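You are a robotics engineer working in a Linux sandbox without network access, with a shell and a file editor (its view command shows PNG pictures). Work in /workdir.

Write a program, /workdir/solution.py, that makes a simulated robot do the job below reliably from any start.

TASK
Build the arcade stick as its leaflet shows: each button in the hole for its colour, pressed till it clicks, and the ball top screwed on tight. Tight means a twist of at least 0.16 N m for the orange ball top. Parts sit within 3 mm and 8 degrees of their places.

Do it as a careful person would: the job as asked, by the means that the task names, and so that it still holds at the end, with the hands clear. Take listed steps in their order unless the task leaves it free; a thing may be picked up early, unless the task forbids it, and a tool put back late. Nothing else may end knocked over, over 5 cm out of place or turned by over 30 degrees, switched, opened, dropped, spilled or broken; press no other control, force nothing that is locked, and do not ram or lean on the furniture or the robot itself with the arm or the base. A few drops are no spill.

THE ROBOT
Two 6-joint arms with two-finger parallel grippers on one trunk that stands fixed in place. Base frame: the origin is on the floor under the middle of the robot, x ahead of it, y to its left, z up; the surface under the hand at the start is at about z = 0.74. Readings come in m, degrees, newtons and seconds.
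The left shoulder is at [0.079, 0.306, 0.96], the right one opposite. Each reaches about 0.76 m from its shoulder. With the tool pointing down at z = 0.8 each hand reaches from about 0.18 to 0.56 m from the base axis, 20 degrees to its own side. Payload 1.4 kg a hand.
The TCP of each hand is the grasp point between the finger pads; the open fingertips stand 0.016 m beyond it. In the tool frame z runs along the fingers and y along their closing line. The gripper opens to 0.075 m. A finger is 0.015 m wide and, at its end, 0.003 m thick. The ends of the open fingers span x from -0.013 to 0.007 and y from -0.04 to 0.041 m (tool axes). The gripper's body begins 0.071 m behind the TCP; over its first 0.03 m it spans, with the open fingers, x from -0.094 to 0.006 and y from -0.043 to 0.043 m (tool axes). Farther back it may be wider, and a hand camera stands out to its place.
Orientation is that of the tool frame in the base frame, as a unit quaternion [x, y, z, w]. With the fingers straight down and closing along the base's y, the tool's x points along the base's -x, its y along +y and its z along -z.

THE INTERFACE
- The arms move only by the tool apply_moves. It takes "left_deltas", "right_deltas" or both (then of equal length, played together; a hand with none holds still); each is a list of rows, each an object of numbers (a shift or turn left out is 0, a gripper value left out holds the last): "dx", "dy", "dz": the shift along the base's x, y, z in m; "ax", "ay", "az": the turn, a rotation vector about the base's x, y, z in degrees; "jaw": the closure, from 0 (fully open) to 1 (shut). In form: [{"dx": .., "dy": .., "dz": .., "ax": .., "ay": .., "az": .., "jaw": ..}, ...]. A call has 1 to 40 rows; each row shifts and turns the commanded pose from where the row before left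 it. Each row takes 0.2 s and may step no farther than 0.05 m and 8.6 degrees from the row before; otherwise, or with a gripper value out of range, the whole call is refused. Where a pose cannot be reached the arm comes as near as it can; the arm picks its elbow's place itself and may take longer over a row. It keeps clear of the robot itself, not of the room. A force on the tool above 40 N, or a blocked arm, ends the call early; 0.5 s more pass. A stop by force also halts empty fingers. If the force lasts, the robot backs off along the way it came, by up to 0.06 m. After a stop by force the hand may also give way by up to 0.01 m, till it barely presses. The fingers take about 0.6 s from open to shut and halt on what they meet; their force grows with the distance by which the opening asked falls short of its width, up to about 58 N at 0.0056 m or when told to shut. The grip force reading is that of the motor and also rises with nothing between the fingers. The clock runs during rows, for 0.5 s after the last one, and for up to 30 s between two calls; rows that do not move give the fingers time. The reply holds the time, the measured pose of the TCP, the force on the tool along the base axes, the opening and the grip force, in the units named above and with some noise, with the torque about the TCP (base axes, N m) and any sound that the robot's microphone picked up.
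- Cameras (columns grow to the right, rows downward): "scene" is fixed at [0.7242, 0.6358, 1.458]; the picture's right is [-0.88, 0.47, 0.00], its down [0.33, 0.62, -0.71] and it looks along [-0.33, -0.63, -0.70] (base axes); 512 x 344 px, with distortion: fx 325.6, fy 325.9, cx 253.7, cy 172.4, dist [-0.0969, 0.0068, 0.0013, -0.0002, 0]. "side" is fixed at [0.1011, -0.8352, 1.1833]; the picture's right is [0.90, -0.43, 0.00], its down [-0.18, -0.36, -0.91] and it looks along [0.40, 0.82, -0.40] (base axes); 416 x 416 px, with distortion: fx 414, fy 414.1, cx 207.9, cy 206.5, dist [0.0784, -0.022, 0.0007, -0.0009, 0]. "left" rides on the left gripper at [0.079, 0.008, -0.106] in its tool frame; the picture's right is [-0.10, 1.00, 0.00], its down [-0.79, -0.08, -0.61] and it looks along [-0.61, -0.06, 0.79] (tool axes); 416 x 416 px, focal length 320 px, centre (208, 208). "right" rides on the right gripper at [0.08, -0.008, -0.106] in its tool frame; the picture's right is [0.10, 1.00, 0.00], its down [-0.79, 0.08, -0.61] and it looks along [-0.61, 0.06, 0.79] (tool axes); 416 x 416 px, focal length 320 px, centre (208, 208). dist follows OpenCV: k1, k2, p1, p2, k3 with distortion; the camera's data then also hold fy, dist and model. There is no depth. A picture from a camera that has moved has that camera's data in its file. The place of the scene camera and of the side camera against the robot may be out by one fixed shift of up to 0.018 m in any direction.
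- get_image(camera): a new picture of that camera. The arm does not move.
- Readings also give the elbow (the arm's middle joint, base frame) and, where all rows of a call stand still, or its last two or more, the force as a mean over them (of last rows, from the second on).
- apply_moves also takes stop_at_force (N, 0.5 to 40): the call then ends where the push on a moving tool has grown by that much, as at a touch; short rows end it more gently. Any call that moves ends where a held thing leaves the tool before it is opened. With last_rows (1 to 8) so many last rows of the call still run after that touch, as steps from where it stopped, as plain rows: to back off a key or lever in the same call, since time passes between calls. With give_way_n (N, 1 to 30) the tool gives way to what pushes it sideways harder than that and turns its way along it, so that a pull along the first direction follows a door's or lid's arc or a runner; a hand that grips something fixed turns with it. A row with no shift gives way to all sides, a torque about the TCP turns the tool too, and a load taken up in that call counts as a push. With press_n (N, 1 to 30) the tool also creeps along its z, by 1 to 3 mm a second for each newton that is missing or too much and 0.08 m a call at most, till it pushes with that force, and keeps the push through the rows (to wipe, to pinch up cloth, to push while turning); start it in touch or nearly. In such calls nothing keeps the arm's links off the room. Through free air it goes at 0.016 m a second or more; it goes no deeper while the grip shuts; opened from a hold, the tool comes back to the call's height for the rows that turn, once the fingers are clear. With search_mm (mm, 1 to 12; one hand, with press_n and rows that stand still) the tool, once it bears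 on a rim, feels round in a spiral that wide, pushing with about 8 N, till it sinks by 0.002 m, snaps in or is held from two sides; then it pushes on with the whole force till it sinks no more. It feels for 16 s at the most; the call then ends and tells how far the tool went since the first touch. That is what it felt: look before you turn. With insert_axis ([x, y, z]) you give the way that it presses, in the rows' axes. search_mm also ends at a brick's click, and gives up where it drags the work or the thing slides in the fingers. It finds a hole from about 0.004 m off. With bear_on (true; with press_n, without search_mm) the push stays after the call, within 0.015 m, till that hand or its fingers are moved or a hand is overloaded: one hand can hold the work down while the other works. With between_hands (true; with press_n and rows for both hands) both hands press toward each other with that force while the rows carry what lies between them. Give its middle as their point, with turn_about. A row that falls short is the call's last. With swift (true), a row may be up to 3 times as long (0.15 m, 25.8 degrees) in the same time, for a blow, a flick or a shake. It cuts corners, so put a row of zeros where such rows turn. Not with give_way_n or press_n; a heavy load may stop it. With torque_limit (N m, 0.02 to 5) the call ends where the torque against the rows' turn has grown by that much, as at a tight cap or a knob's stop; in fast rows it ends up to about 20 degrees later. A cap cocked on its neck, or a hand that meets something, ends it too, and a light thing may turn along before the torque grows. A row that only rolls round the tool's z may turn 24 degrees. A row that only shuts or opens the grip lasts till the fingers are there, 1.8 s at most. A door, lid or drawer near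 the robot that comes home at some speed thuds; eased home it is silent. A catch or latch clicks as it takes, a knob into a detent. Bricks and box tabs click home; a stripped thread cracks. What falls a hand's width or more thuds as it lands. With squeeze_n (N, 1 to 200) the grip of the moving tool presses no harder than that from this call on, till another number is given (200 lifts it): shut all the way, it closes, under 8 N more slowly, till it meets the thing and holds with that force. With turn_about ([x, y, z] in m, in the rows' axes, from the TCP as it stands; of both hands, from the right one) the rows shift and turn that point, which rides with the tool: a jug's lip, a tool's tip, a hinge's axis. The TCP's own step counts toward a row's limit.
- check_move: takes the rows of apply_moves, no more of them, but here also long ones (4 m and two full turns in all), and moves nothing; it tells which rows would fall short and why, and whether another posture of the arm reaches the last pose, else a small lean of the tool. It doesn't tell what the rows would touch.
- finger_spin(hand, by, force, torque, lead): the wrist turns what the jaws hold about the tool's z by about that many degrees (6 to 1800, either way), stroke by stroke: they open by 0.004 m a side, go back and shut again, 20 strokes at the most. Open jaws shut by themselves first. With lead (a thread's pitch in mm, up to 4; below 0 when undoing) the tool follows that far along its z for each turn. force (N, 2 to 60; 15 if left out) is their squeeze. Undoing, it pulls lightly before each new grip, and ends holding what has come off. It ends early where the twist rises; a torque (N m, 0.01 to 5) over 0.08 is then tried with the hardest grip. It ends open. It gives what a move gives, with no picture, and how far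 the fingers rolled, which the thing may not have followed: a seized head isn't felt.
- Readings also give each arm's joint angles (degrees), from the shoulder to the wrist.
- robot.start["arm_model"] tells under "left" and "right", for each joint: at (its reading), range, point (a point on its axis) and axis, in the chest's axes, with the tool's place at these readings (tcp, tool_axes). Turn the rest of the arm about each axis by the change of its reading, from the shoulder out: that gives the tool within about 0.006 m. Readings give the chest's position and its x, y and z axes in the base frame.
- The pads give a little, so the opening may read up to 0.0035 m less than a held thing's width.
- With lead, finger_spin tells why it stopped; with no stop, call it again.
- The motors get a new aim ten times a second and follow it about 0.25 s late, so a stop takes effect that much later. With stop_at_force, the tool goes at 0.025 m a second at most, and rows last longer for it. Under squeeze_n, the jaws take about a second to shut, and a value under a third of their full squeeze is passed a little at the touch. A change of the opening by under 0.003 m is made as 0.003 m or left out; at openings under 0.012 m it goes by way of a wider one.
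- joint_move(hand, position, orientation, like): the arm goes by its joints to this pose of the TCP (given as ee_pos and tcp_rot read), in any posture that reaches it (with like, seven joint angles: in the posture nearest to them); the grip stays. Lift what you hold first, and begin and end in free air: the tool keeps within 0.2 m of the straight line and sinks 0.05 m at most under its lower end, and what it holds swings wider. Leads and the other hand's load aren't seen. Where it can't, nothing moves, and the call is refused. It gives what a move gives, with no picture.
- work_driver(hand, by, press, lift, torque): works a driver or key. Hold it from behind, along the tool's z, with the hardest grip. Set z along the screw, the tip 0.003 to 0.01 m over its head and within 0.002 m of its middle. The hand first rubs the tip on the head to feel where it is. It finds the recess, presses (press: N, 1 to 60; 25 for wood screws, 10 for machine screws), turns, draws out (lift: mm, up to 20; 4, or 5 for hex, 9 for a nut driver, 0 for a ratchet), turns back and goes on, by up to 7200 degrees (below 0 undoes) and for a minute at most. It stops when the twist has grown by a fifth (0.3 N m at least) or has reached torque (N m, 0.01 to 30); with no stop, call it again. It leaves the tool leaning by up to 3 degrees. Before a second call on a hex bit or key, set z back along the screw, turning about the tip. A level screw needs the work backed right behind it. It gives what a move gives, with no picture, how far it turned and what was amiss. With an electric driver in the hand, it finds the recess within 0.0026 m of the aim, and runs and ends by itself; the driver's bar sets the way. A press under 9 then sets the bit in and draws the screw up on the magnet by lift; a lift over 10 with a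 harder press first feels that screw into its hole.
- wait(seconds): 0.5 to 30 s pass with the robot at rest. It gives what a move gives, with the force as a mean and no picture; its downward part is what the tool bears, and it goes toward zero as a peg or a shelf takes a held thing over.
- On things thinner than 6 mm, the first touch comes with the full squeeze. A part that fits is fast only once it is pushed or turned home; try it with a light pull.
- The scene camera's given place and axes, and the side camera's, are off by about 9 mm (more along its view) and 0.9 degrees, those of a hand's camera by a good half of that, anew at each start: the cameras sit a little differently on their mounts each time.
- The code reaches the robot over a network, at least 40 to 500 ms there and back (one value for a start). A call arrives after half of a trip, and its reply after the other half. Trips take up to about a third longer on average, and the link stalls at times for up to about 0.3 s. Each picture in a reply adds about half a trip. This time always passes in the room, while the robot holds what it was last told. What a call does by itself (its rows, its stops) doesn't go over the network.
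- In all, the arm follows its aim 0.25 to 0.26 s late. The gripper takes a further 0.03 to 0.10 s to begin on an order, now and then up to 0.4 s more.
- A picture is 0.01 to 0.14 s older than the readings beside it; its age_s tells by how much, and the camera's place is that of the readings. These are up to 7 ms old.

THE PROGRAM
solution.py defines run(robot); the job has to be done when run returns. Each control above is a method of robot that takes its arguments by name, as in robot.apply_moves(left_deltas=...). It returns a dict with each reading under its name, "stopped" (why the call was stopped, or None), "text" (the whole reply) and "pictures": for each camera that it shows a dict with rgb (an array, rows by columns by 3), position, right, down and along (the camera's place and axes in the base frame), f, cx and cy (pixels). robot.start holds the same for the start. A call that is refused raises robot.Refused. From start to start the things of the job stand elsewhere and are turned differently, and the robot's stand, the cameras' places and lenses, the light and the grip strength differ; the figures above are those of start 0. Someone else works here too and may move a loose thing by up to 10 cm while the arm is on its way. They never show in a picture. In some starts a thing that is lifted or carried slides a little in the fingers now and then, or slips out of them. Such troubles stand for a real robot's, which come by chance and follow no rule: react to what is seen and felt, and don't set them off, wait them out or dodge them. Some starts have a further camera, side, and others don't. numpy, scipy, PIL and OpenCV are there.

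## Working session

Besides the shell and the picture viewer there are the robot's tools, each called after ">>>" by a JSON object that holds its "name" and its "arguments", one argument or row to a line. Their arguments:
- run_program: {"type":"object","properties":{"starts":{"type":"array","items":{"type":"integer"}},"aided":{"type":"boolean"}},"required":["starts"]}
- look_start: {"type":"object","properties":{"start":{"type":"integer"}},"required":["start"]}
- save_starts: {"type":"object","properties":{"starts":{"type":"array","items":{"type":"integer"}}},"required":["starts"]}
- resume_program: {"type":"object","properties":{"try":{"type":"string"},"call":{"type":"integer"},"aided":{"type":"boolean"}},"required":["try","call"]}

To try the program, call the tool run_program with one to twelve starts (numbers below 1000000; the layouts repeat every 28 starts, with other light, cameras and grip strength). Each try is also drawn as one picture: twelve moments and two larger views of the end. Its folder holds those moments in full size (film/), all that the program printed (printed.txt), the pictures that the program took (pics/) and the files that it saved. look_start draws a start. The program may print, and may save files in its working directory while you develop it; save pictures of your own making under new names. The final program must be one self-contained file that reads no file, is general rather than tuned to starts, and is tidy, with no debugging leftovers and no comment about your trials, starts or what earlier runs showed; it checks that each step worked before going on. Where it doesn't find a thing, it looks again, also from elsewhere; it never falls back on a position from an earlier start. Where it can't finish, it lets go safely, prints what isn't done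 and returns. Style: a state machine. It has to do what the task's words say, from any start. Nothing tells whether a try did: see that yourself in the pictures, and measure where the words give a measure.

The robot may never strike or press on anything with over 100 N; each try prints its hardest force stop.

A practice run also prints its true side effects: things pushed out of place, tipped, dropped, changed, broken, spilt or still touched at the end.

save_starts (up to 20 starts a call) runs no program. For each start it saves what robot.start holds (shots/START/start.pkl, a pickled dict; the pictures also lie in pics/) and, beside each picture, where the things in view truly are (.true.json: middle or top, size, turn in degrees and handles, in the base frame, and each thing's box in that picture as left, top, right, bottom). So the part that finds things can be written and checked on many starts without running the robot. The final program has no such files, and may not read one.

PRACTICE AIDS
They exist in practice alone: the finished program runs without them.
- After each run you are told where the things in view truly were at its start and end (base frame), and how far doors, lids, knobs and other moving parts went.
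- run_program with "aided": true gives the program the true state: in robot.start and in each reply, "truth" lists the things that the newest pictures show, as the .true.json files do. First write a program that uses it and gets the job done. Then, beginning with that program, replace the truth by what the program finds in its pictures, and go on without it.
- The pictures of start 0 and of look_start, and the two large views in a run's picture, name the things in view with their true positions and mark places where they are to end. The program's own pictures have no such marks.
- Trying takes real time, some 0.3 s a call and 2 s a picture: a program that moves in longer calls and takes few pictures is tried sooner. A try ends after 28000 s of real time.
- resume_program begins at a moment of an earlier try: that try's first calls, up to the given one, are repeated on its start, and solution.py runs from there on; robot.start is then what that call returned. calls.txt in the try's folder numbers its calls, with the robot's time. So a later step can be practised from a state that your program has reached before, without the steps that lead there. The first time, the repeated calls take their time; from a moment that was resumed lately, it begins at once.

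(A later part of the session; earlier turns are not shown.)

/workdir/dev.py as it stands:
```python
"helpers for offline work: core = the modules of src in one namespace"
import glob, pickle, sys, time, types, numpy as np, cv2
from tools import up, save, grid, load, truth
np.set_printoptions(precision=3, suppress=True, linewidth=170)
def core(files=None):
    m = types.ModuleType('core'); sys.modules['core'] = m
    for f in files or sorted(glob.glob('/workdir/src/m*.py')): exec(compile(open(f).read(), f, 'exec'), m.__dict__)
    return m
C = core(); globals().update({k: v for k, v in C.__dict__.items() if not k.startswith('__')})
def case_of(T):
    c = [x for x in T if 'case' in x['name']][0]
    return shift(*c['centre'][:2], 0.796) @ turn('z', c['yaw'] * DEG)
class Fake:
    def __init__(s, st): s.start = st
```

>>> {"name": "run_program", "arguments": {
  "starts": [151,152,153,154,155,156,157,159,160,161,162,163],
  "aided": true
}}

```text
start 151: the program ran to its end; ended at 1600 s after 574 calls; force stops 0; side effects: none; picture: runs/045_start151/film.png
truly, at the start (base frame, m): grey arcade stick case middle [0.482, -0.118, 0.789], turned -175.0 degrees; black shaft cover middle [0.397, 0.103, 0.755], turned -126.0 degrees; white dust washer middle [0.599, 0.181, 0.755], turned -81.0 degrees; wooden palm rest middle [0.355, 0.339, 0.748], turned -176.0 degrees; red arcade button middle [0.479, -0.337, 0.756], turned 56.0 degrees; yellow arcade button middle [0.446, 0.053, 0.756], turned -165.0 degrees; green arcade button middle [0.504, -0.27, 0.756], turned 43.0 degrees; blue arcade button middle [0.313, -0.309, 0.756], turned -179.0 degrees; green arcade button middle [0.552, 0.042, 0.756], turned 83.0 degrees; blue arcade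 button middle [0.383, -0.303, 0.756], turned -16.0 degrees; red arcade button middle [0.619, -0.308, 0.756], turned -18.0 degrees; yellow arcade button middle [0.393, 0.174, 0.756], turned -47.0 degrees; small white arcade button middle [0.284, -0.391, 0.756], turned -167.0 degrees; small purple arcade button middle [0.297, 0.074, 0.756], turned -111.0 degrees; orange ball top middle [0.359, 0.056, 0.756], turned 106.0 degrees; black pickup middle [0.43, -0.54, 0.757], turned -90.0 degrees
truly, at the end (base frame, m): grey arcade stick case middle [0.482, -0.118, 0.789], turned -175.0 degrees; black shaft cover middle [0.578, -0.125, 0.811], turned -145.0 degrees; white dust washer middle [0.577, -0.125, 0.797], turned -62.0 degrees; wooden palm rest middle [0.475, -0.045, 0.804], turned -175.0 degrees; red arcade button middle [0.489, -0.14, 0.791], turned 148.0 degrees; yellow arcade button middle [0.449, -0.155, 0.791], turned 173.0 degrees; green arcade button middle [0.408, -0.159, 0.791], turned 63.0 degrees; blue arcade button middle [0.446, -0.113, 0.791], turned -124.0 degrees; green arcade button middle [0.485, -0.098, 0.791], turned 63.0 degrees; blue arcade button middle [0.367, -0.154, 0.791], turned 12.0 degrees; red arcade button middle [0.405, -0.117, 0.791], turned 26.0 degrees; yellow arcade button middle [0.363, -0.112, 0.791], turned -78.0 degrees; small white arcade button middle [0.613, -0.185, 0.791], turned -91.0 degrees; small purple arcade button middle [0.548, -0.19, 0.791], turned -153.0 degrees; orange ball top middle [0.578, -0.126, 0.845], turned 63.0 degrees; black pickup middle [0.43, -0.54, 0.757], turned -90.0 degrees
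Setback: the ball top is not where it was seen.
The arcade stick is built.
calls 572 clock 1598 real 587 setbacks {12: 1} off: []; worst of the rest 1.4 [[67.0], [63.0]]

start 152: the program ran to its end; ended at 1288 s after 550 calls; force stops 0; side effects: none; picture: runs/045_start152/film.png
truly, at the start (base frame, m): grey arcade stick case middle [0.38, 0.005, 0.789], turned -89.0 degrees; black shaft cover middle [0.511, 0.149, 0.755], turned 116.0 degrees; white dust washer middle [0.544, 0.244, 0.755], turned -96.0 degrees; wooden palm rest middle [0.459, 0.375, 0.748], turned 0.0 degrees; red arcade button middle [0.638, 0.029, 0.756], turned 99.0 degrees; yellow arcade button middle [0.302, 0.218, 0.756], turned -150.0 degrees; green arcade button middle [0.516, -0.292, 0.756], turned 139.0 degrees; blue arcade button middle [0.352, -0.215, 0.756], turned -92.0 degrees; green arcade button middle [0.302, 0.284, 0.756], turned 102.0 degrees; blue arcade button middle [0.428, -0.24, 0.756], turned -106.0 degrees; red arcade button middle [0.534, -0.057, 0.756], turned 48.0 degrees; yellow arcade button middle [0.566, 0.099, 0.756], turned -30.0 degrees; small white arcade button middle [0.647, -0.087, 0.756], turned 28.0 degrees; small purple arcade button middle [0.496, 0.469, 0.756], turned 129.0 degrees; orange ball top middle [0.64, 0.088, 0.756], turned 19.0 degrees; black pickup middle [0.43, -0.44, 0.757], turned -90.0 degrees
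truly, at the end (base frame, m): grey arcade stick case middle [0.38, 0.005, 0.789], turned -89.0 degrees; black shaft cover middle [0.393, 0.1, 0.811], turned 100.0 degrees; white dust washer middle [0.392, 0.1, 0.797], turned -48.0 degrees; wooden palm rest middle [0.306, 0.005, 0.804], turned -89.0 degrees; red arcade button middle [0.373, -0.072, 0.791], turned 72.0 degrees; yellow arcade button middle [0.365, -0.113, 0.791], turned -90.0 degrees; green arcade button middle [0.415, -0.071, 0.791], turned -171.0 degrees; blue arcade button middle [0.407, -0.113, 0.791], turned -15.0 degrees; green arcade button middle [0.36, 0.01, 0.791], turned 63.0 degrees; blue arcade button middle [0.372, -0.031, 0.791], turned -142.0 degrees; red arcade button middle [0.401, 0.01, 0.791], turned 60.0 degrees; yellow arcade button middle [0.414, -0.03, 0.791], turned -51.0 degrees; small white arcade button middle [0.455, 0.131, 0.791], turned 23.0 degrees; small purple arcade button middle [0.456, 0.066, 0.791], turned 75.0 degrees; orange ball top middle [0.393, 0.1, 0.845], turned 8.0 degrees; silver pickup middle [0.43, -0.515, 0.757], turned -90.0 degrees
Setback: the white button is not where it was seen.
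Setback: the blue button is not where it was seen.
The arcade stick is built.
calls 548 clock 1288 real 526 setbacks {0: 1, 5: 1} off: []; worst of the rest 1.4 [[7.0], [8.0], [8.0]]

start 153: the program ran to its end; ended at 1771 s after 672 calls; force stops 0; side effects: none; picture: runs/045_start153/film.png
truly, at the start (base frame, m): grey arcade stick case middle [0.472, -0.093, 0.789], turned 4.0 degrees; black shaft cover middle [0.729, 0.115, 0.755], turned -16.0 degrees; white dust washer middle [0.633, 0.125, 0.755], turned -90.0 degrees; wooden palm rest middle [0.4, 0.278, 0.748], turned -30.0 degrees; red arcade button middle [0.539, -0.372, 0.756], turned 5.0 degrees; yellow arcade button middle [0.313, 0.086, 0.756], turned 127.0 degrees; green arcade button middle [0.313, -0.297, 0.756], turned 116.0 degrees; blue arcade button middle [0.628, -0.362, 0.756], turned 119.0 degrees; green arcade button middle [0.679, -0.193, 0.756], turned -56.0 degrees; blue arcade button middle [0.379, -0.258, 0.756], turned 56.0 degrees; red arcade button middle [0.387, -0.481, 0.756], turned -31.0 degrees; yellow arcade button middle [0.673, 0.003, 0.756], turned 164.0 degrees; small white arcade button middle [0.308, -0.362, 0.756], turned -108.0 degrees; small purple arcade button middle [0.425, 0.058, 0.756], turned 36.0 degrees; orange ball top middle [0.733, 0.195, 0.756], turned 14.0 degrees; black pickup middle [0.48, -0.59, 0.757], turned -90.0 degrees
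truly, at the end (base frame, m): grey arcade stick case middle [0.472, -0.093, 0.789], turned 4.0 degrees; black shaft cover middle [0.376, -0.083, 0.811], turned -82.0 degrees; white dust washer middle [0.375, -0.082, 0.797], turned -141.0 degrees; wooden palm rest middle [0.477, -0.166, 0.804], turned 4.0 degrees; red arcade button middle [0.466, -0.071, 0.791], turned -15.0 degrees; yellow arcade button middle [0.591, -0.101, 0.791], turned 108.0 degrees; green arcade button middle [0.468, -0.113, 0.791], turned 166.0 degrees; blue arcade button middle [0.508, -0.098, 0.791], turned 168.0 degrees; green arcade button middle [0.547, -0.054, 0.791], turned -38.0 degrees; blue arcade button middle [0.588, -0.059, 0.791], turned 75.0 degrees; red arcade button middle [0.549, -0.096, 0.791], turned 137.0 degrees; yellow arcade button middle [0.506, -0.056, 0.791], turned 148.0 degrees; small white arcade button middle [0.342, -0.024, 0.791], turned -48.0 degrees; small purple arcade button middle [0.407, -0.02, 0.791], turned 43.0 degrees; orange ball top middle [0.376, -0.084, 0.845], turned -58.0 degrees; black pickup middle [0.48, -0.59, 0.757], turned -90.0 degrees
Setback: the red button is not where it was seen.
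Setback: the right arm stopped in row 11 (right hand): the held thing left the tool; the commanded pose is now the measured one.
Setback: the left arm stopped in row 28 (left hand): the held thing left the tool; the commanded pose is now the measured one.
The arcade stick is built.
calls 670 clock 1770 real 674 setbacks {2: 1, 6: 1, 10: 1} off: []; worst of the rest 2.9 [[-59.0], [-57.0], [-58.0]]

start 154: the program ran to its end; ended at 1318 s after 580 calls; force stops 0; side effects: none; picture: runs/045_start154/film.png
truly, at the start (base frame, m): grey arcade stick case middle [0.465, -0.13, 0.789], turned -90.0 degrees; black shaft cover middle [0.493, 0.15, 0.747], turned 58.0 degrees; white dust washer middle [0.593, 0.122, 0.755], turned -119.0 degrees; wooden palm rest middle [0.364, 0.29, 0.748], turned 3.0 degrees; red arcade button middle [0.376, -0.419, 0.756], turned -106.0 degrees; yellow arcade button middle [0.414, 0.091, 0.756], turned -102.0 degrees; green arcade button middle [0.623, -0.425, 0.756], turned -7.0 degrees; blue arcade button middle [0.62, -0.09, 0.756], turned -170.0 degrees; green arcade button middle [0.263, 0.039, 0.756], turned 173.0 degrees; blue arcade button middle [0.607, -0.169, 0.756], turned 178.0 degrees; red arcade button middle [0.566, -0.34, 0.756], turned -65.0 degrees; yellow arcade button middle [0.397, 0.176, 0.756], turned -99.0 degrees; small white arcade button middle [0.625, -0.284, 0.756], turned -31.0 degrees; small purple arcade button middle [0.243, -0.029, 0.756], turned -38.0 degrees; orange ball top middle [0.264, -0.094, 0.756], turned -80.0 degrees; black pickup middle [0.43, -0.59, 0.757], turned -90.0 degrees
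truly, at the end (base frame, m): grey arcade stick case middle [0.465, -0.13, 0.789], turned -90.0 degrees; black shaft cover middle [0.48, -0.034, 0.811], turned 38.0 degrees; white dust washer middle [0.48, -0.034, 0.797], turned -129.0 degrees; wooden palm rest middle [0.39, -0.129, 0.804], turned -90.0 degrees; red arcade button middle [0.457, -0.207, 0.791], turned -39.0 degrees; yellow arcade button middle [0.499, -0.166, 0.791], turned 96.0 degrees; green arcade button middle [0.499, -0.207, 0.791], turned 49.0 degrees; blue arcade button middle [0.457, -0.166, 0.791], turned -141.0 degrees; green arcade button middle [0.445, -0.125, 0.791], turned 137.0 degrees; blue arcade button middle [0.491, -0.248, 0.791], turned -160.0 degrees; red arcade button middle [0.487, -0.125, 0.791], turned 35.0 degrees; yellow arcade button middle [0.449, -0.248, 0.791], turned -116.0 degrees; small white arcade button middle [0.542, -0.005, 0.791], turned 0.0 degrees; small purple arcade button middle [0.542, -0.07, 0.791], turned -176.0 degrees; orange ball top middle [0.48, -0.035, 0.845], turned 175.0 degrees; black pickup middle [0.43, -0.59, 0.757], turned -90.0 degrees
The arcade stick is built.
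calls 578 clock 1318 real 561 setbacks {} off: []; worst of the rest 1.5 [[177.0], [176.0]]

start 155: the program ran to its end; ended at 1260 s after 541 calls; force stops 0; side effects: none; picture: runs/045_start155/film.png
truly, at the start (base frame, m): grey arcade stick case middle [0.383, 0.25, 0.789], turned 41.0 degrees; black shaft cover middle [0.476, 0.467, 0.755], turned -16.0 degrees; white dust washer middle [0.422, 0.577, 0.755], turned -32.0 degrees; wooden palm rest middle [0.158, 0.725, 0.748], turned -142.0 degrees; red arcade button middle [0.509, 0.05, 0.756], turned -105.0 degrees; yellow arcade button middle [0.227, 0.488, 0.756], turned -9.0 degrees; green arcade button middle [0.611, 0.051, 0.756], turned -148.0 degrees; blue arcade button middle [0.6, 0.169, 0.756], turned -110.0 degrees; green arcade button middle [0.282, 0.371, 0.756], turned -44.0 degrees; blue arcade button middle [0.574, 0.001, 0.756], turned -9.0 degrees; red arcade button middle [0.541, 0.461, 0.756], turned -130.0 degrees; yellow arcade button middle [0.139, 0.509, 0.756], turned 63.0 degrees; small white arcade button middle [0.687, 0.295, 0.756], turned -118.0 degrees; small purple arcade button middle [0.29, 0.608, 0.756], turned 74.0 degrees; orange ball top middle [0.603, 0.343, 0.756], turned 67.0 degrees; lever parts board middle [0.407, 0.553, 0.747], turned -32.0 degrees
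truly, at the end (base frame, m): grey arcade stick case middle [0.383, 0.25, 0.789], turned 41.0 degrees; black shaft cover middle [0.302, 0.198, 0.811], turned -68.0 degrees; white dust washer middle [0.301, 0.198, 0.797], turned -48.0 degrees; wooden palm rest middle [0.432, 0.194, 0.804], turned -139.0 degrees; red arcade button middle [0.365, 0.263, 0.791], turned 174.0 degrees; yellow arcade button middle [0.388, 0.299, 0.791], turned -82.0 degrees; green arcade button middle [0.393, 0.232, 0.791], turned -133.0 degrees; blue arcade button middle [0.455, 0.348, 0.791], turned -91.0 degrees; green arcade button middle [0.418, 0.326, 0.791], turned -71.0 degrees; blue arcade button middle [0.416, 0.268, 0.791], turned 17.0 degrees; red arcade button middle [0.446, 0.295, 0.791], turned 118.0 degrees; yellow arcade button middle [0.482, 0.316, 0.791], turned 17.0 degrees; small white arcade button middle [0.239, 0.225, 0.791], turned -125.0 degrees; small purple arcade button middle [0.287, 0.268, 0.791], turned 13.0 degrees; orange ball top middle [0.302, 0.198, 0.845], turned -80.0 degrees; lever parts board middle [0.407, 0.553, 0.747], turned -32.0 degrees
The arcade stick is built.
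calls 539 clock 1259 real 533 setbacks {} off: []; worst of the rest 1.5 [[-80.0], [-79.0], [-80.0]]

start 156: the program ran to its end; ended at 2455 s after 1073 calls; force stops 0; side effects: none; picture: runs/045_start156/film.png
truly, at the start (base frame, m): grey arcade stick case middle [0.504, 0.02, 0.789], turned 36.0 degrees; black shaft cover middle [0.697, 0.269, 0.755], turned -41.0 degrees; white dust washer middle [0.633, 0.275, 0.755], turned -90.0 degrees; wooden palm rest middle [0.669, 0.504, 0.748], turned -170.0 degrees; red arcade button middle [0.281, -0.307, 0.756], turned 15.0 degrees; yellow arcade button middle [0.607, 0.382, 0.756], turned 23.0 degrees; green arcade button middle [0.323, -0.217, 0.756], turned 153.0 degrees; blue arcade button middle [0.573, -0.281, 0.756], turned 16.0 degrees; green arcade button middle [0.288, 0.362, 0.756], turned 22.0 degrees; blue arcade button middle [0.442, -0.339, 0.756], turned 41.0 degrees; red arcade button middle [0.413, -0.251, 0.756], turned -64.0 degrees; yellow arcade button middle [0.266, 0.163, 0.756], turned 47.0 degrees; small white arcade button middle [0.505, -0.254, 0.756], turned 2.0 degrees; small purple arcade button middle [0.495, 0.391, 0.756], turned -101.0 degrees; orange ball top middle [0.47, 0.248, 0.756], turned 75.0 degrees; black pickup middle [0.48, -0.44, 0.757], turned -90.0 degrees
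truly, at the end (base frame, m): grey arcade stick case middle [0.504, 0.02, 0.789], turned 36.0 degrees; black shaft cover middle [0.697, 0.269, 0.755], turned -41.0 degrees; white dust washer middle [0.633, 0.275, 0.755], turned -90.0 degrees; wooden palm rest middle [0.669, 0.504, 0.748], turned -170.0 degrees; red arcade button middle [0.281, -0.307, 0.756], turned 15.0 degrees; yellow arcade button middle [0.607, 0.382, 0.756], turned 23.0 degrees; green arcade button middle [0.546, 0.093, 0.791], turned -152.0 degrees; blue arcade button middle [0.584, 0.111, 0.791], turned 52.0 degrees; green arcade button middle [0.288, 0.362, 0.756], turned 22.0 degrees; blue arcade button middle [0.442, -0.339, 0.756], turned 41.0 degrees; red arcade button middle [0.487, 0.035, 0.791], turned -35.0 degrees; yellow arcade button middle [0.513, 0.069, 0.791], turned -47.0 degrees; small white arcade button middle [0.358, 0.008, 0.791], turned 41.0 degrees; small purple arcade button middle [0.41, 0.047, 0.791], turned -148.0 degrees; orange ball top middle [0.47, 0.248, 0.756], turned 75.0 degrees; silver pickup middle [0.48, -0.515, 0.757], turned -90.0 degrees
Setback: the green button is not to be seen.
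Setback: the green button is not to be seen.
Setback: the green button is not to be seen.
Setback: the green button is not to be seen.
Setback: the green button is not to be seen.
Setback: the green button is not to be seen.
Setback: the green button is not to be seen.
Setback: the green button is not to be seen.
Setback: the green button is not to be seen.
Setback: the green button is not to be seen.
Not done: green button, blue button, red button, yellow button, shaft cover, dust washer, ball top, palm rest.
calls 1071 clock 2455 real 796 setbacks {6: 10} off: ['green button 98/0', 'blue button 89/0', 'red button 87/0', 'yellow button 96/0', 'shaft cover 408/0', 'dust washer 370/0', 'ball top 290/0', 'palm rest 560/0']; worst of the rest 1.0 []

start 157: the program ran to its end; ended at 1421 s after 607 calls; force stops 0; side effects: none; picture: runs/045_start157/film.png
truly, at the start (base frame, m): grey arcade stick case middle [0.44, -0.019, 0.789], turned -90.0 degrees; black shaft cover middle [0.452, 0.19, 0.755], turned -113.0 degrees; white dust washer middle [0.573, 0.21, 0.755], turned -90.0 degrees; wooden palm rest middle [0.589, 0.412, 0.748], turned 111.0 degrees; red arcade button middle [0.652, -0.11, 0.756], turned -116.0 degrees; yellow arcade button middle [0.242, 0.228, 0.756], turned 116.0 degrees; green arcade button middle [0.327, -0.285, 0.756], turned 23.0 degrees; blue arcade button middle [0.496, -0.252, 0.756], turned -27.0 degrees; green arcade button middle [0.251, 0.051, 0.756], turned -87.0 degrees; blue arcade button middle [0.585, -0.309, 0.756], turned 149.0 degrees; red arcade button middle [0.299, -0.202, 0.756], turned -21.0 degrees; yellow arcade button middle [0.398, 0.281, 0.756], turned -81.0 degrees; small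 white arcade button middle [0.385, -0.351, 0.756], turned -77.0 degrees; small purple arcade button middle [0.597, 0.065, 0.756], turned -141.0 degrees; orange ball top middle [0.66, -0.004, 0.756], turned 125.0 degrees; black pickup middle [0.43, -0.49, 0.757], turned -90.0 degrees
truly, at the end (base frame, m): grey arcade stick case middle [0.44, -0.019, 0.789], turned -90.0 degrees; black shaft cover middle [0.455, 0.077, 0.811], turned -120.0 degrees; white dust washer middle [0.456, 0.076, 0.797], turned 55.0 degrees; wooden palm rest middle [0.365, -0.019, 0.804], turned -90.0 degrees; red arcade button middle [0.462, -0.014, 0.791], turned -113.0 degrees; yellow arcade button middle [0.424, -0.137, 0.791], turned 62.0 degrees; green arcade button middle [0.474, -0.096, 0.791], turned 98.0 degrees; blue arcade button middle [0.466, -0.137, 0.791], turned -4.0 degrees; green arcade button middle [0.42, -0.014, 0.791], turned -144.0 degrees; blue arcade button middle [0.432, -0.055, 0.791], turned -128.0 degrees; red arcade button middle [0.432, -0.096, 0.791], turned 57.0 degrees; yellow arcade button middle [0.474, -0.055, 0.791], turned -116.0 degrees; small white arcade button middle [0.517, 0.106, 0.791], turned -26.0 degrees; small purple arcade button middle [0.517, 0.041, 0.791], turned -147.0 degrees; orange ball top middle [0.455, 0.076, 0.845], turned 55.0 degrees; black pickup middle [0.43, -0.49, 0.757], turned -90.0 degrees
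Setback: the right arm stopped in row 15 (right hand): the held thing left the tool; the commanded pose is now the measured one.
The arcade stick is built.
calls 605 clock 1420 real 577 setbacks {4: 1} off: []; worst of the rest 1.2 [[54.0], [55.0], [55.0]]

start 159: the program ran to its end; ended at 1458 s after 579 calls; force stops 0; side effects: none; picture: runs/045_start159/film.png
truly, at the start (base frame, m): grey arcade stick case middle [0.562, -0.046, 0.789], turned -6.0 degrees; black shaft cover middle [0.677, 0.251, 0.755], turned -147.0 degrees; white dust washer middle [0.707, 0.155, 0.755], turned -89.0 degrees; wooden palm rest middle [0.356, 0.271, 0.748], turned 88.0 degrees; red arcade button middle [0.575, -0.356, 0.756], turned 163.0 degrees; yellow arcade button middle [0.369, 0.104, 0.756], turned -173.0 degrees; green arcade button middle [0.354, -0.099, 0.756], turned -152.0 degrees; blue arcade button middle [0.499, -0.353, 0.756], turned 39.0 degrees; green arcade button middle [0.572, 0.241, 0.756], turned -5.0 degrees; blue arcade button middle [0.434, -0.336, 0.756], turned -58.0 degrees; red arcade button middle [0.705, -0.219, 0.756], turned -60.0 degrees; yellow arcade button middle [0.497, 0.213, 0.756], turned -67.0 degrees; small white arcade button middle [0.34, -0.426, 0.756], turned -128.0 degrees; small purple arcade button middle [0.575, 0.352, 0.756], turned -110.0 degrees; orange ball top middle [0.568, 0.153, 0.756], turned -133.0 degrees; black pickup middle [0.53, -0.54, 0.757], turned -90.0 degrees
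truly, at the end (base frame, m): grey arcade stick case middle [0.562, -0.046, 0.789], turned -6.0 degrees; black shaft cover middle [0.469, -0.021, 0.811], turned 180.0 degrees; white dust washer middle [0.469, -0.021, 0.797], turned -129.0 degrees; wooden palm rest middle [0.554, -0.12, 0.804], turned -6.0 degrees; red arcade button middle [0.638, -0.062, 0.791], turned -163.0 degrees; yellow arcade button middle [0.678, -0.074, 0.791], turned 160.0 degrees; green arcade button middle [0.555, -0.065, 0.791], turned -156.0 degrees; blue arcade button middle [0.682, -0.032, 0.791], turned 97.0 degrees; green arcade button middle [0.642, -0.02, 0.791], turned -29.0 degrees; blue arcade button middle [0.597, -0.058, 0.791], turned -18.0 degrees; red arcade button middle [0.559, -0.024, 0.791], turned -40.0 degrees; yellow arcade button middle [0.601, -0.016, 0.791], turned -85.0 degrees; small white arcade button middle [0.446, 0.043, 0.791], turned 48.0 degrees; small purple arcade button middle [0.51, 0.037, 0.791], turned -146.0 degrees; orange ball top middle [0.469, -0.021, 0.845], turned -142.0 degrees; black pickup middle [0.53, -0.54, 0.757], turned -90.0 degrees
Setback: the right arm stopped in row 13 (right hand): the arm was blocked (hand on something outside); the commanded pose is now the measured one.
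Setback: the right arm stopped in row 14 (right hand): the arm was blocked (hand on something outside); the commanded pose is now the measured one.
The arcade stick is built.
calls 577 clock 1457 real 562 setbacks {5: 2} off: []; worst of the rest 0.9 [[-138.0], [-142.0]]

start 160: the program ran to its end; ended at 1388 s after 551 calls; force stops 0; side effects: none; picture: runs/045_start160/film.png
truly, at the start (base frame, m): grey arcade stick case middle [0.416, -0.094, 0.789], turned -178.0 degrees; black shaft cover middle [0.384, 0.264, 0.755], turned -179.0 degrees; white dust washer middle [0.583, 0.175, 0.755], turned -90.0 degrees; wooden palm rest middle [0.511, 0.36, 0.748], turned 124.0 degrees; red arcade button middle [0.258, -0.282, 0.756], turned -167.0 degrees; yellow arcade button middle [0.37, 0.198, 0.756], turned -132.0 degrees; green arcade button middle [0.507, -0.298, 0.756], turned -37.0 degrees; blue arcade button middle [0.382, -0.244, 0.756], turned -85.0 degrees; green arcade button middle [0.548, 0.07, 0.756], turned -120.0 degrees; blue arcade button middle [0.625, -0.273, 0.756], turned -131.0 degrees; red arcade button middle [0.381, -0.351, 0.756], turned -7.0 degrees; yellow arcade button middle [0.255, 0.248, 0.756], turned -89.0 degrees; small white arcade button middle [0.498, -0.375, 0.756], turned -89.0 degrees; small purple arcade button middle [0.614, -0.061, 0.756], turned 85.0 degrees; orange ball top middle [0.393, 0.079, 0.756], turned 175.0 degrees; black pickup middle [0.43, -0.54, 0.757], turned -90.0 degrees
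truly, at the end (base frame, m): grey arcade stick case middle [0.416, -0.094, 0.789], turned -178.0 degrees; black shaft cover middle [0.511, -0.105, 0.811], turned 62.0 degrees; white dust washer middle [0.511, -0.105, 0.797], turned -65.0 degrees; wooden palm rest middle [0.413, -0.02, 0.804], turned -178.0 degrees; red arcade button middle [0.422, -0.116, 0.791], turned 168.0 degrees; yellow arcade button middle [0.382, -0.129, 0.791], turned -153.0 degrees; green arcade button middle [0.341, -0.131, 0.791], turned -8.0 degrees; blue arcade button middle [0.299, -0.124, 0.791], turned -31.0 degrees; green arcade button middle [0.421, -0.074, 0.791], turned -139.0 degrees; blue arcade button middle [0.38, -0.087, 0.791], turned -91.0 degrees; red arcade button middle [0.339, -0.089, 0.791], turned 46.0 degrees; yellow arcade button middle [0.298, -0.082, 0.791], turned -100.0 degrees; small white arcade button middle [0.544, -0.167, 0.791], turned -173.0 degrees; small purple arcade button middle [0.479, -0.169, 0.791], turned 94.0 degrees; orange ball top middle [0.512, -0.106, 0.845], turned 151.0 degrees; black pickup middle [0.43, -0.54, 0.757], turned -90.0 degrees
The arcade stick is built.
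calls 549 clock 1387 real 543 setbacks {} off: []; worst of the rest 1.0 [[150.0], [151.0]]

start 161: the program ran to its end; ended at 462 s after 207 calls; force stops 0; side effects: none; picture: runs/045_start161/film.png
truly, at the start (base frame, m): grey arcade stick case middle [0.365, 0.374, 0.789], turned -41.0 degrees; black shaft cover middle [0.314, 0.648, 0.755], turned -115.0 degrees; white dust washer middle [0.213, 0.618, 0.755], turned -21.0 degrees; wooden palm rest middle [0.168, 0.795, 0.748], turned 38.0 degrees; red arcade button middle [0.535, 0.258, 0.756], turned -37.0 degrees; yellow arcade button middle [0.158, 0.465, 0.756], turned -17.0 degrees; green arcade button middle [0.234, 0.234, 0.756], turned -64.0 degrees; blue arcade button middle [0.432, 0.117, 0.756], turned -94.0 degrees; green arcade button middle [-0.02, 0.569, 0.756], turned -46.0 degrees; blue arcade button middle [0.479, 0.474, 0.756], turned -63.0 degrees; red arcade button middle [0.599, 0.296, 0.756], turned -5.0 degrees; yellow arcade button middle [0.181, 0.309, 0.756], turned 46.0 degrees; small white arcade button middle [0.519, 0.077, 0.756], turned -131.0 degrees; small purple arcade button middle [0.419, 0.56, 0.756], turned 179.0 degrees; orange ball top middle [0.292, 0.552, 0.757], turned 124.0 degrees; lever parts board middle [0.203, 0.592, 0.747], turned -21.0 degrees
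truly, at the end (base frame, m): grey arcade stick case middle [0.365, 0.374, 0.789], turned -41.0 degrees; black shaft cover middle [0.314, 0.648, 0.755], turned -115.0 degrees; white dust washer middle [0.213, 0.618, 0.755], turned -21.0 degrees; wooden palm rest middle [0.168, 0.795, 0.748], turned 38.0 degrees; red arcade button middle [0.375, 0.394, 0.791], turned -75.0 degrees; yellow arcade button middle [0.158, 0.465, 0.756], turned -17.0 degrees; green arcade button middle [0.234, 0.234, 0.756], turned -64.0 degrees; blue arcade button middle [0.432, 0.117, 0.756], turned -94.0 degrees; green arcade button middle [-0.02, 0.569, 0.756], turned -46.0 degrees; blue arcade button middle [0.479, 0.474, 0.756], turned -63.0 degrees; red arcade button middle [0.599, 0.296, 0.756], turned -5.0 degrees; yellow arcade button middle [0.181, 0.309, 0.756], turned 46.0 degrees; small white arcade button middle [0.321, 0.514, 0.791], turned -169.0 degrees; small purple arcade button middle [0.37, 0.471, 0.791], turned 130.0 degrees; orange ball top middle [0.292, 0.552, 0.757], turned 124.0 degrees; lever parts board middle [0.203, 0.592, 0.747], turned -21.0 degrees
Setback: the hand does not get at the yellow button.
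Setback: the left arm falls short.
Setback: the left arm falls short.
Setback: the left arm falls short.
Setback: the left arm falls short.
Setback: the left arm falls short.
Setback: the left arm falls short.
Setback: the left arm falls short.
Setback: the left arm falls short.
Setback: the left arm falls short.
Setback: the left arm falls short.
Setback: it found no way there; nothing moved.
Not done: yellow button, green button, blue button, green button, blue button, red button, yellow button, shaft cover, dust washer, ball top, palm rest.
calls 205 clock 461 real 207 setbacks {3: 12} off: ['yellow button 245/0', 'green button 243/0', 'blue button 162/0', 'green button 175/0', 'blue button 163/0', 'red button 88/0', 'yellow button 266/0', 'shaft cover 208/0', 'dust washer 197/0', 'ball top 137/115', 'palm rest 503/0']; worst of the rest 0.8 []

start 162: the program ran to its end; ended at 1378 s after 573 calls; force stops 0; side effects: none; picture: runs/045_start162/film.png
truly, at the start (base frame, m): grey arcade stick case middle [0.431, -0.095, 0.789], turned 168.0 degrees; black shaft cover middle [0.536, 0.124, 0.755], turned 136.0 degrees; white dust washer middle [0.658, 0.168, 0.755], turned -90.0 degrees; wooden palm rest middle [0.54, 0.282, 0.748], turned -5.0 degrees; red arcade button middle [0.599, -0.319, 0.756], turned 115.0 degrees; yellow arcade button middle [0.411, 0.2, 0.756], turned 0.0 degrees; green arcade button middle [0.571, -0.42, 0.756], turned 141.0 degrees; blue arcade button middle [0.471, -0.401, 0.756], turned 105.0 degrees; green arcade button middle [0.401, 0.074, 0.756], turned -11.0 degrees; blue arcade button middle [0.44, -0.332, 0.756], turned -156.0 degrees; red arcade button middle [0.664, -0.153, 0.756],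 turned -119.0 degrees; yellow arcade button middle [0.562, 0.37, 0.756], turned -74.0 degrees; small white arcade button middle [0.53, -0.29, 0.756], turned 110.0 degrees; small purple arcade button middle [0.383, 0.274, 0.756], turned 46.0 degrees; orange ball top middle [0.669, -0.018, 0.756], turned -2.0 degrees; black pickup middle [0.48, -0.54, 0.757], turned -90.0 degrees
truly, at the end (base frame, m): grey arcade stick case middle [0.431, -0.095, 0.789], turned 168.0 degrees; black shaft cover middle [0.521, -0.129, 0.811], turned 90.0 degrees; white dust washer middle [0.521, -0.129, 0.797], turned -132.0 degrees; wooden palm rest middle [0.446, -0.022, 0.804], turned -12.0 degrees; red arcade button middle [0.357, -0.071, 0.791], turned 144.0 degrees; yellow arcade button middle [0.389, -0.121, 0.791], turned -33.0 degrees; green arcade button middle [0.44, -0.076, 0.791], turned 83.0 degrees; blue arcade button middle [0.398, -0.08, 0.791], turned 153.0 degrees; green arcade button middle [0.349, -0.112, 0.791], turned 48.0 degrees; blue arcade button middle [0.31, -0.096, 0.791], turned -129.0 degrees; red arcade button middle [0.432, -0.117, 0.791], turned -125.0 degrees; yellow arcade button middle [0.319, -0.055, 0.791], turned 117.0 degrees; small white arcade button middle [0.538, -0.196, 0.791], turned 50.0 degrees; small purple arcade button middle [0.474, -0.183, 0.791], turned -71.0 degrees; orange ball top middle [0.521, -0.129, 0.845], turned -26.0 degrees; black pickup middle [0.48, -0.54, 0.757], turned -90.0 degrees
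The arcade stick is built.
calls 571 clock 1377 real 545 setbacks {} off: []; worst of the rest 1.0 [[-25.0], [-26.0], [-26.0]]

start 163: the program ran to its end; ended at 1291 s after 576 calls; force stops 0; side effects: none; picture: runs/045_start163/film.png
truly, at the start (base frame, m): grey arcade stick case middle [0.437, -0.033, 0.789], turned -4.0 degrees; black shaft cover middle [0.659, -0.061, 0.755], turned 84.0 degrees; white dust washer middle [0.621, 0.175, 0.755], turned -88.0 degrees; wooden palm rest middle [0.402, 0.367, 0.748], turned 67.0 degrees; red arcade button middle [0.234, -0.259, 0.756], turned -32.0 degrees; yellow arcade button middle [0.223, 0.044, 0.756], turned -123.0 degrees; green arcade button middle [0.436, -0.268, 0.756], turned 103.0 degrees; blue arcade button middle [0.679, -0.293, 0.756], turned -145.0 degrees; green arcade button middle [0.474, 0.182, 0.756], turned -81.0 degrees; blue arcade button middle [0.491, -0.184, 0.756], turned -64.0 degrees; red arcade button middle [0.561, -0.355, 0.756], turned -63.0 degrees; yellow arcade button middle [0.344, 0.15, 0.756], turned 93.0 degrees; small white arcade button middle [0.638, -0.108, 0.756], turned 127.0 degrees; small purple arcade button middle [0.436, 0.12, 0.756], turned -12.0 degrees; orange ball top middle [0.61, 0.315, 0.756], turned -29.0 degrees; black pickup middle [0.48, -0.54, 0.757], turned -90.0 degrees
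truly, at the end (base frame, m): grey arcade stick case middle [0.437, -0.033, 0.789], turned -4.0 degrees; black shaft cover middle [0.343, -0.012, 0.811], turned 80.0 degrees; white dust washer middle [0.343, -0.013, 0.797], turned 163.0 degrees; wooden palm rest middle [0.431, -0.107, 0.804], turned -4.0 degrees; red arcade button middle [0.433, -0.011, 0.791], turned 8.0 degrees; yellow arcade button middle [0.553, -0.057, 0.791], turned -40.0 degrees; green arcade button middle [0.43, -0.053, 0.791], turned 139.0 degrees; blue arcade button middle [0.472, -0.044, 0.791], turned -108.0 degrees; green arcade button middle [0.516, -0.004, 0.791], turned -109.0 degrees; blue arcade button middle [0.556, -0.015, 0.791], turned -50.0 degrees; red arcade button middle [0.513, -0.046, 0.791], turned -22.0 degrees; yellow arcade button middle [0.475, -0.002, 0.791], turned -16.0 degrees; small white arcade button middle [0.317, 0.052, 0.791], turned -169.0 degrees; small purple arcade button middle [0.382, 0.048, 0.791], turned -41.0 degrees; orange ball top middle [0.343, -0.012, 0.845], turned -80.0 degrees; black pickup middle [0.48, -0.54, 0.757], turned -90.0 degrees
Setback: the green button is not where it was seen.
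The arcade stick is built.
calls 574 clock 1290 real 543 setbacks {4: 1} off: []; worst of the rest 1.6 [[-82.0], [-81.0], [-80.0]]
```

```bash
cd /workdir; grep -v colour runs/045_start161/trace.txt | sed -n 24,34p | cut -c1-150; python3 lg.py calls 045_start161 166 186 | cut -c1-330
```

```text
168-174 pick 3s 0.72/1.2 0.72/1.8 SETBACK the hand does not get at the yellow button
174-177 recover 1s  SETBACK the left arm falls short
177-180 recover 1s  SETBACK the left arm falls short
180-183 recover 1s  SETBACK the left arm falls short
183-186 recover 1s  SETBACK the left arm falls short
186-189 recover 1s  SETBACK the left arm falls short
189-192 recover 1s  SETBACK the left arm falls short
192-195 recover 1s  SETBACK the left arm falls short
195-198 recover 1s  SETBACK the left arm falls short
198-201 recover 1s  SETBACK the left arm falls short
201-205 finish 1s  
166 l 9 d [ -0.6  -0.6 -21.7]  p [375.4 392.7 826.3] F [0.5, -0.6, 0.8] Tz -0.01 w 0.0
167 l 13 d [0.5 0.7 1.6]  p [373.7 392.  825.2] F [0.7, 0.8, 0.6] Tz 0.0 w 0.0 heard: snap
168 l 6 d [-1.3 -0.6 34. ]  p [373.8 391.4 857.5] F [0.5, -0.7, -0.1] Tz -0.01 w 0.0
169 l 20 d [-180.7  -89.4  -33.1] jaw 0.39 p [193.4 302.3 826.8] F [1.3, 0.3, -0.2] Tz 0.0 w 46.1
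170 get_image
171 l 13 d [ -4.7   2.8 -31.3]  p [189.2 304.1 796.7] F [-0.3, -0.1, 1.0] Tz -0.01 w 46.1
172 get_image
173 l 8 d [ -4.3   3.4 -19.1]  p [186.1 307.6 790.6] F [-2.7, -5.1, 18.8] Tz -0.62 w 45.7
174 get_image
175 l 1 d [ 1.9 -1.  13.9]  p [185.5 307.4 791.9] F [0.4, 0.1, 0.3] Tz -0.01 w 46.1
176 l 1 d [0. 0. 0.] jaw 0.39 p [185.5 307.4 791.9] F [1.1, 0.7, -0.5] Tz -0.02 w 46.1
177 l 6 d [ 0.3 -0.3 81.4]  p [184.7 307.9 797.8] F [-0.2, -1.1, -0.8] Tz -0.01 w 46.1 left hand out of reach, approached as far as the arm can: row 2 (row 2: the arm would meet the robot's body; short by 0.009 m and 0.0 degrees)
178 l 1 d [0. 0. 0.]  p [184.7 307.9 797.8] F [0.1, 0.1, -1.5] Tz 0.01 w 46.1
179 l 1 d [0. 0. 0.] jaw 0.39 p [184.7 307.9 797.8] F [-0.4, -0.4, -0.1] Tz 0.03 w 46.1
180 l 6 d [ 0.9 -0.1 80.1]  p [184.7 307.9 797.8] F [-0.6, -0.1, 0.0] Tz 0.0 w 46.1 left hand out of reach, approached as far as the arm can: row 2 (row 2: the arm would meet the robot's body; short by 0.016 m and 0.0 degrees)
181 l 1 d [0. 0. 0.]  p [184.7 307.9 797.8] F [0.0, -1.0, 0.0] Tz 0.01 w 46.1
182 l 1 d [0. 0. 0.] jaw 0.39 p [184.7 307.9 797.8] F [0.0, 1.5, 0.4] Tz 0.03 w 46.1
183 l 6 d [ 0.9 -0.1 80.1]  p [184.3 307.5 799.3] F [0.0, -0.1, -1.2] Tz 0.01 w 46.1 left hand out of reach, approached as far as the arm can: row 2 (row 2: the arm would meet the robot's body; short by 0.015 m and 0.0 degrees)
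184 l 1 d [0. 0. 0.]  p [184.3 307.5 799.3] F [0.1, -0.7, 0.2] Tz 0.0 w 46.1
185 l 1 d [0. 0. 0.] jaw 0.39 p [184.4 307.5 799.4] F [-0.2, -0.4, -0.8] Tz -0.01 w 46.1
186 l 6 d [ 1.  -0.1 80.2]  p [184.4 307.5 799.4] F [0.1, -1.2, -0.3] Tz 0.02 w 46.1 left hand out of reach, approached as far as the arm can: row 2 (row 2: the arm would meet the robot's body; short by 0.016 m and 0.0 degrees)
```

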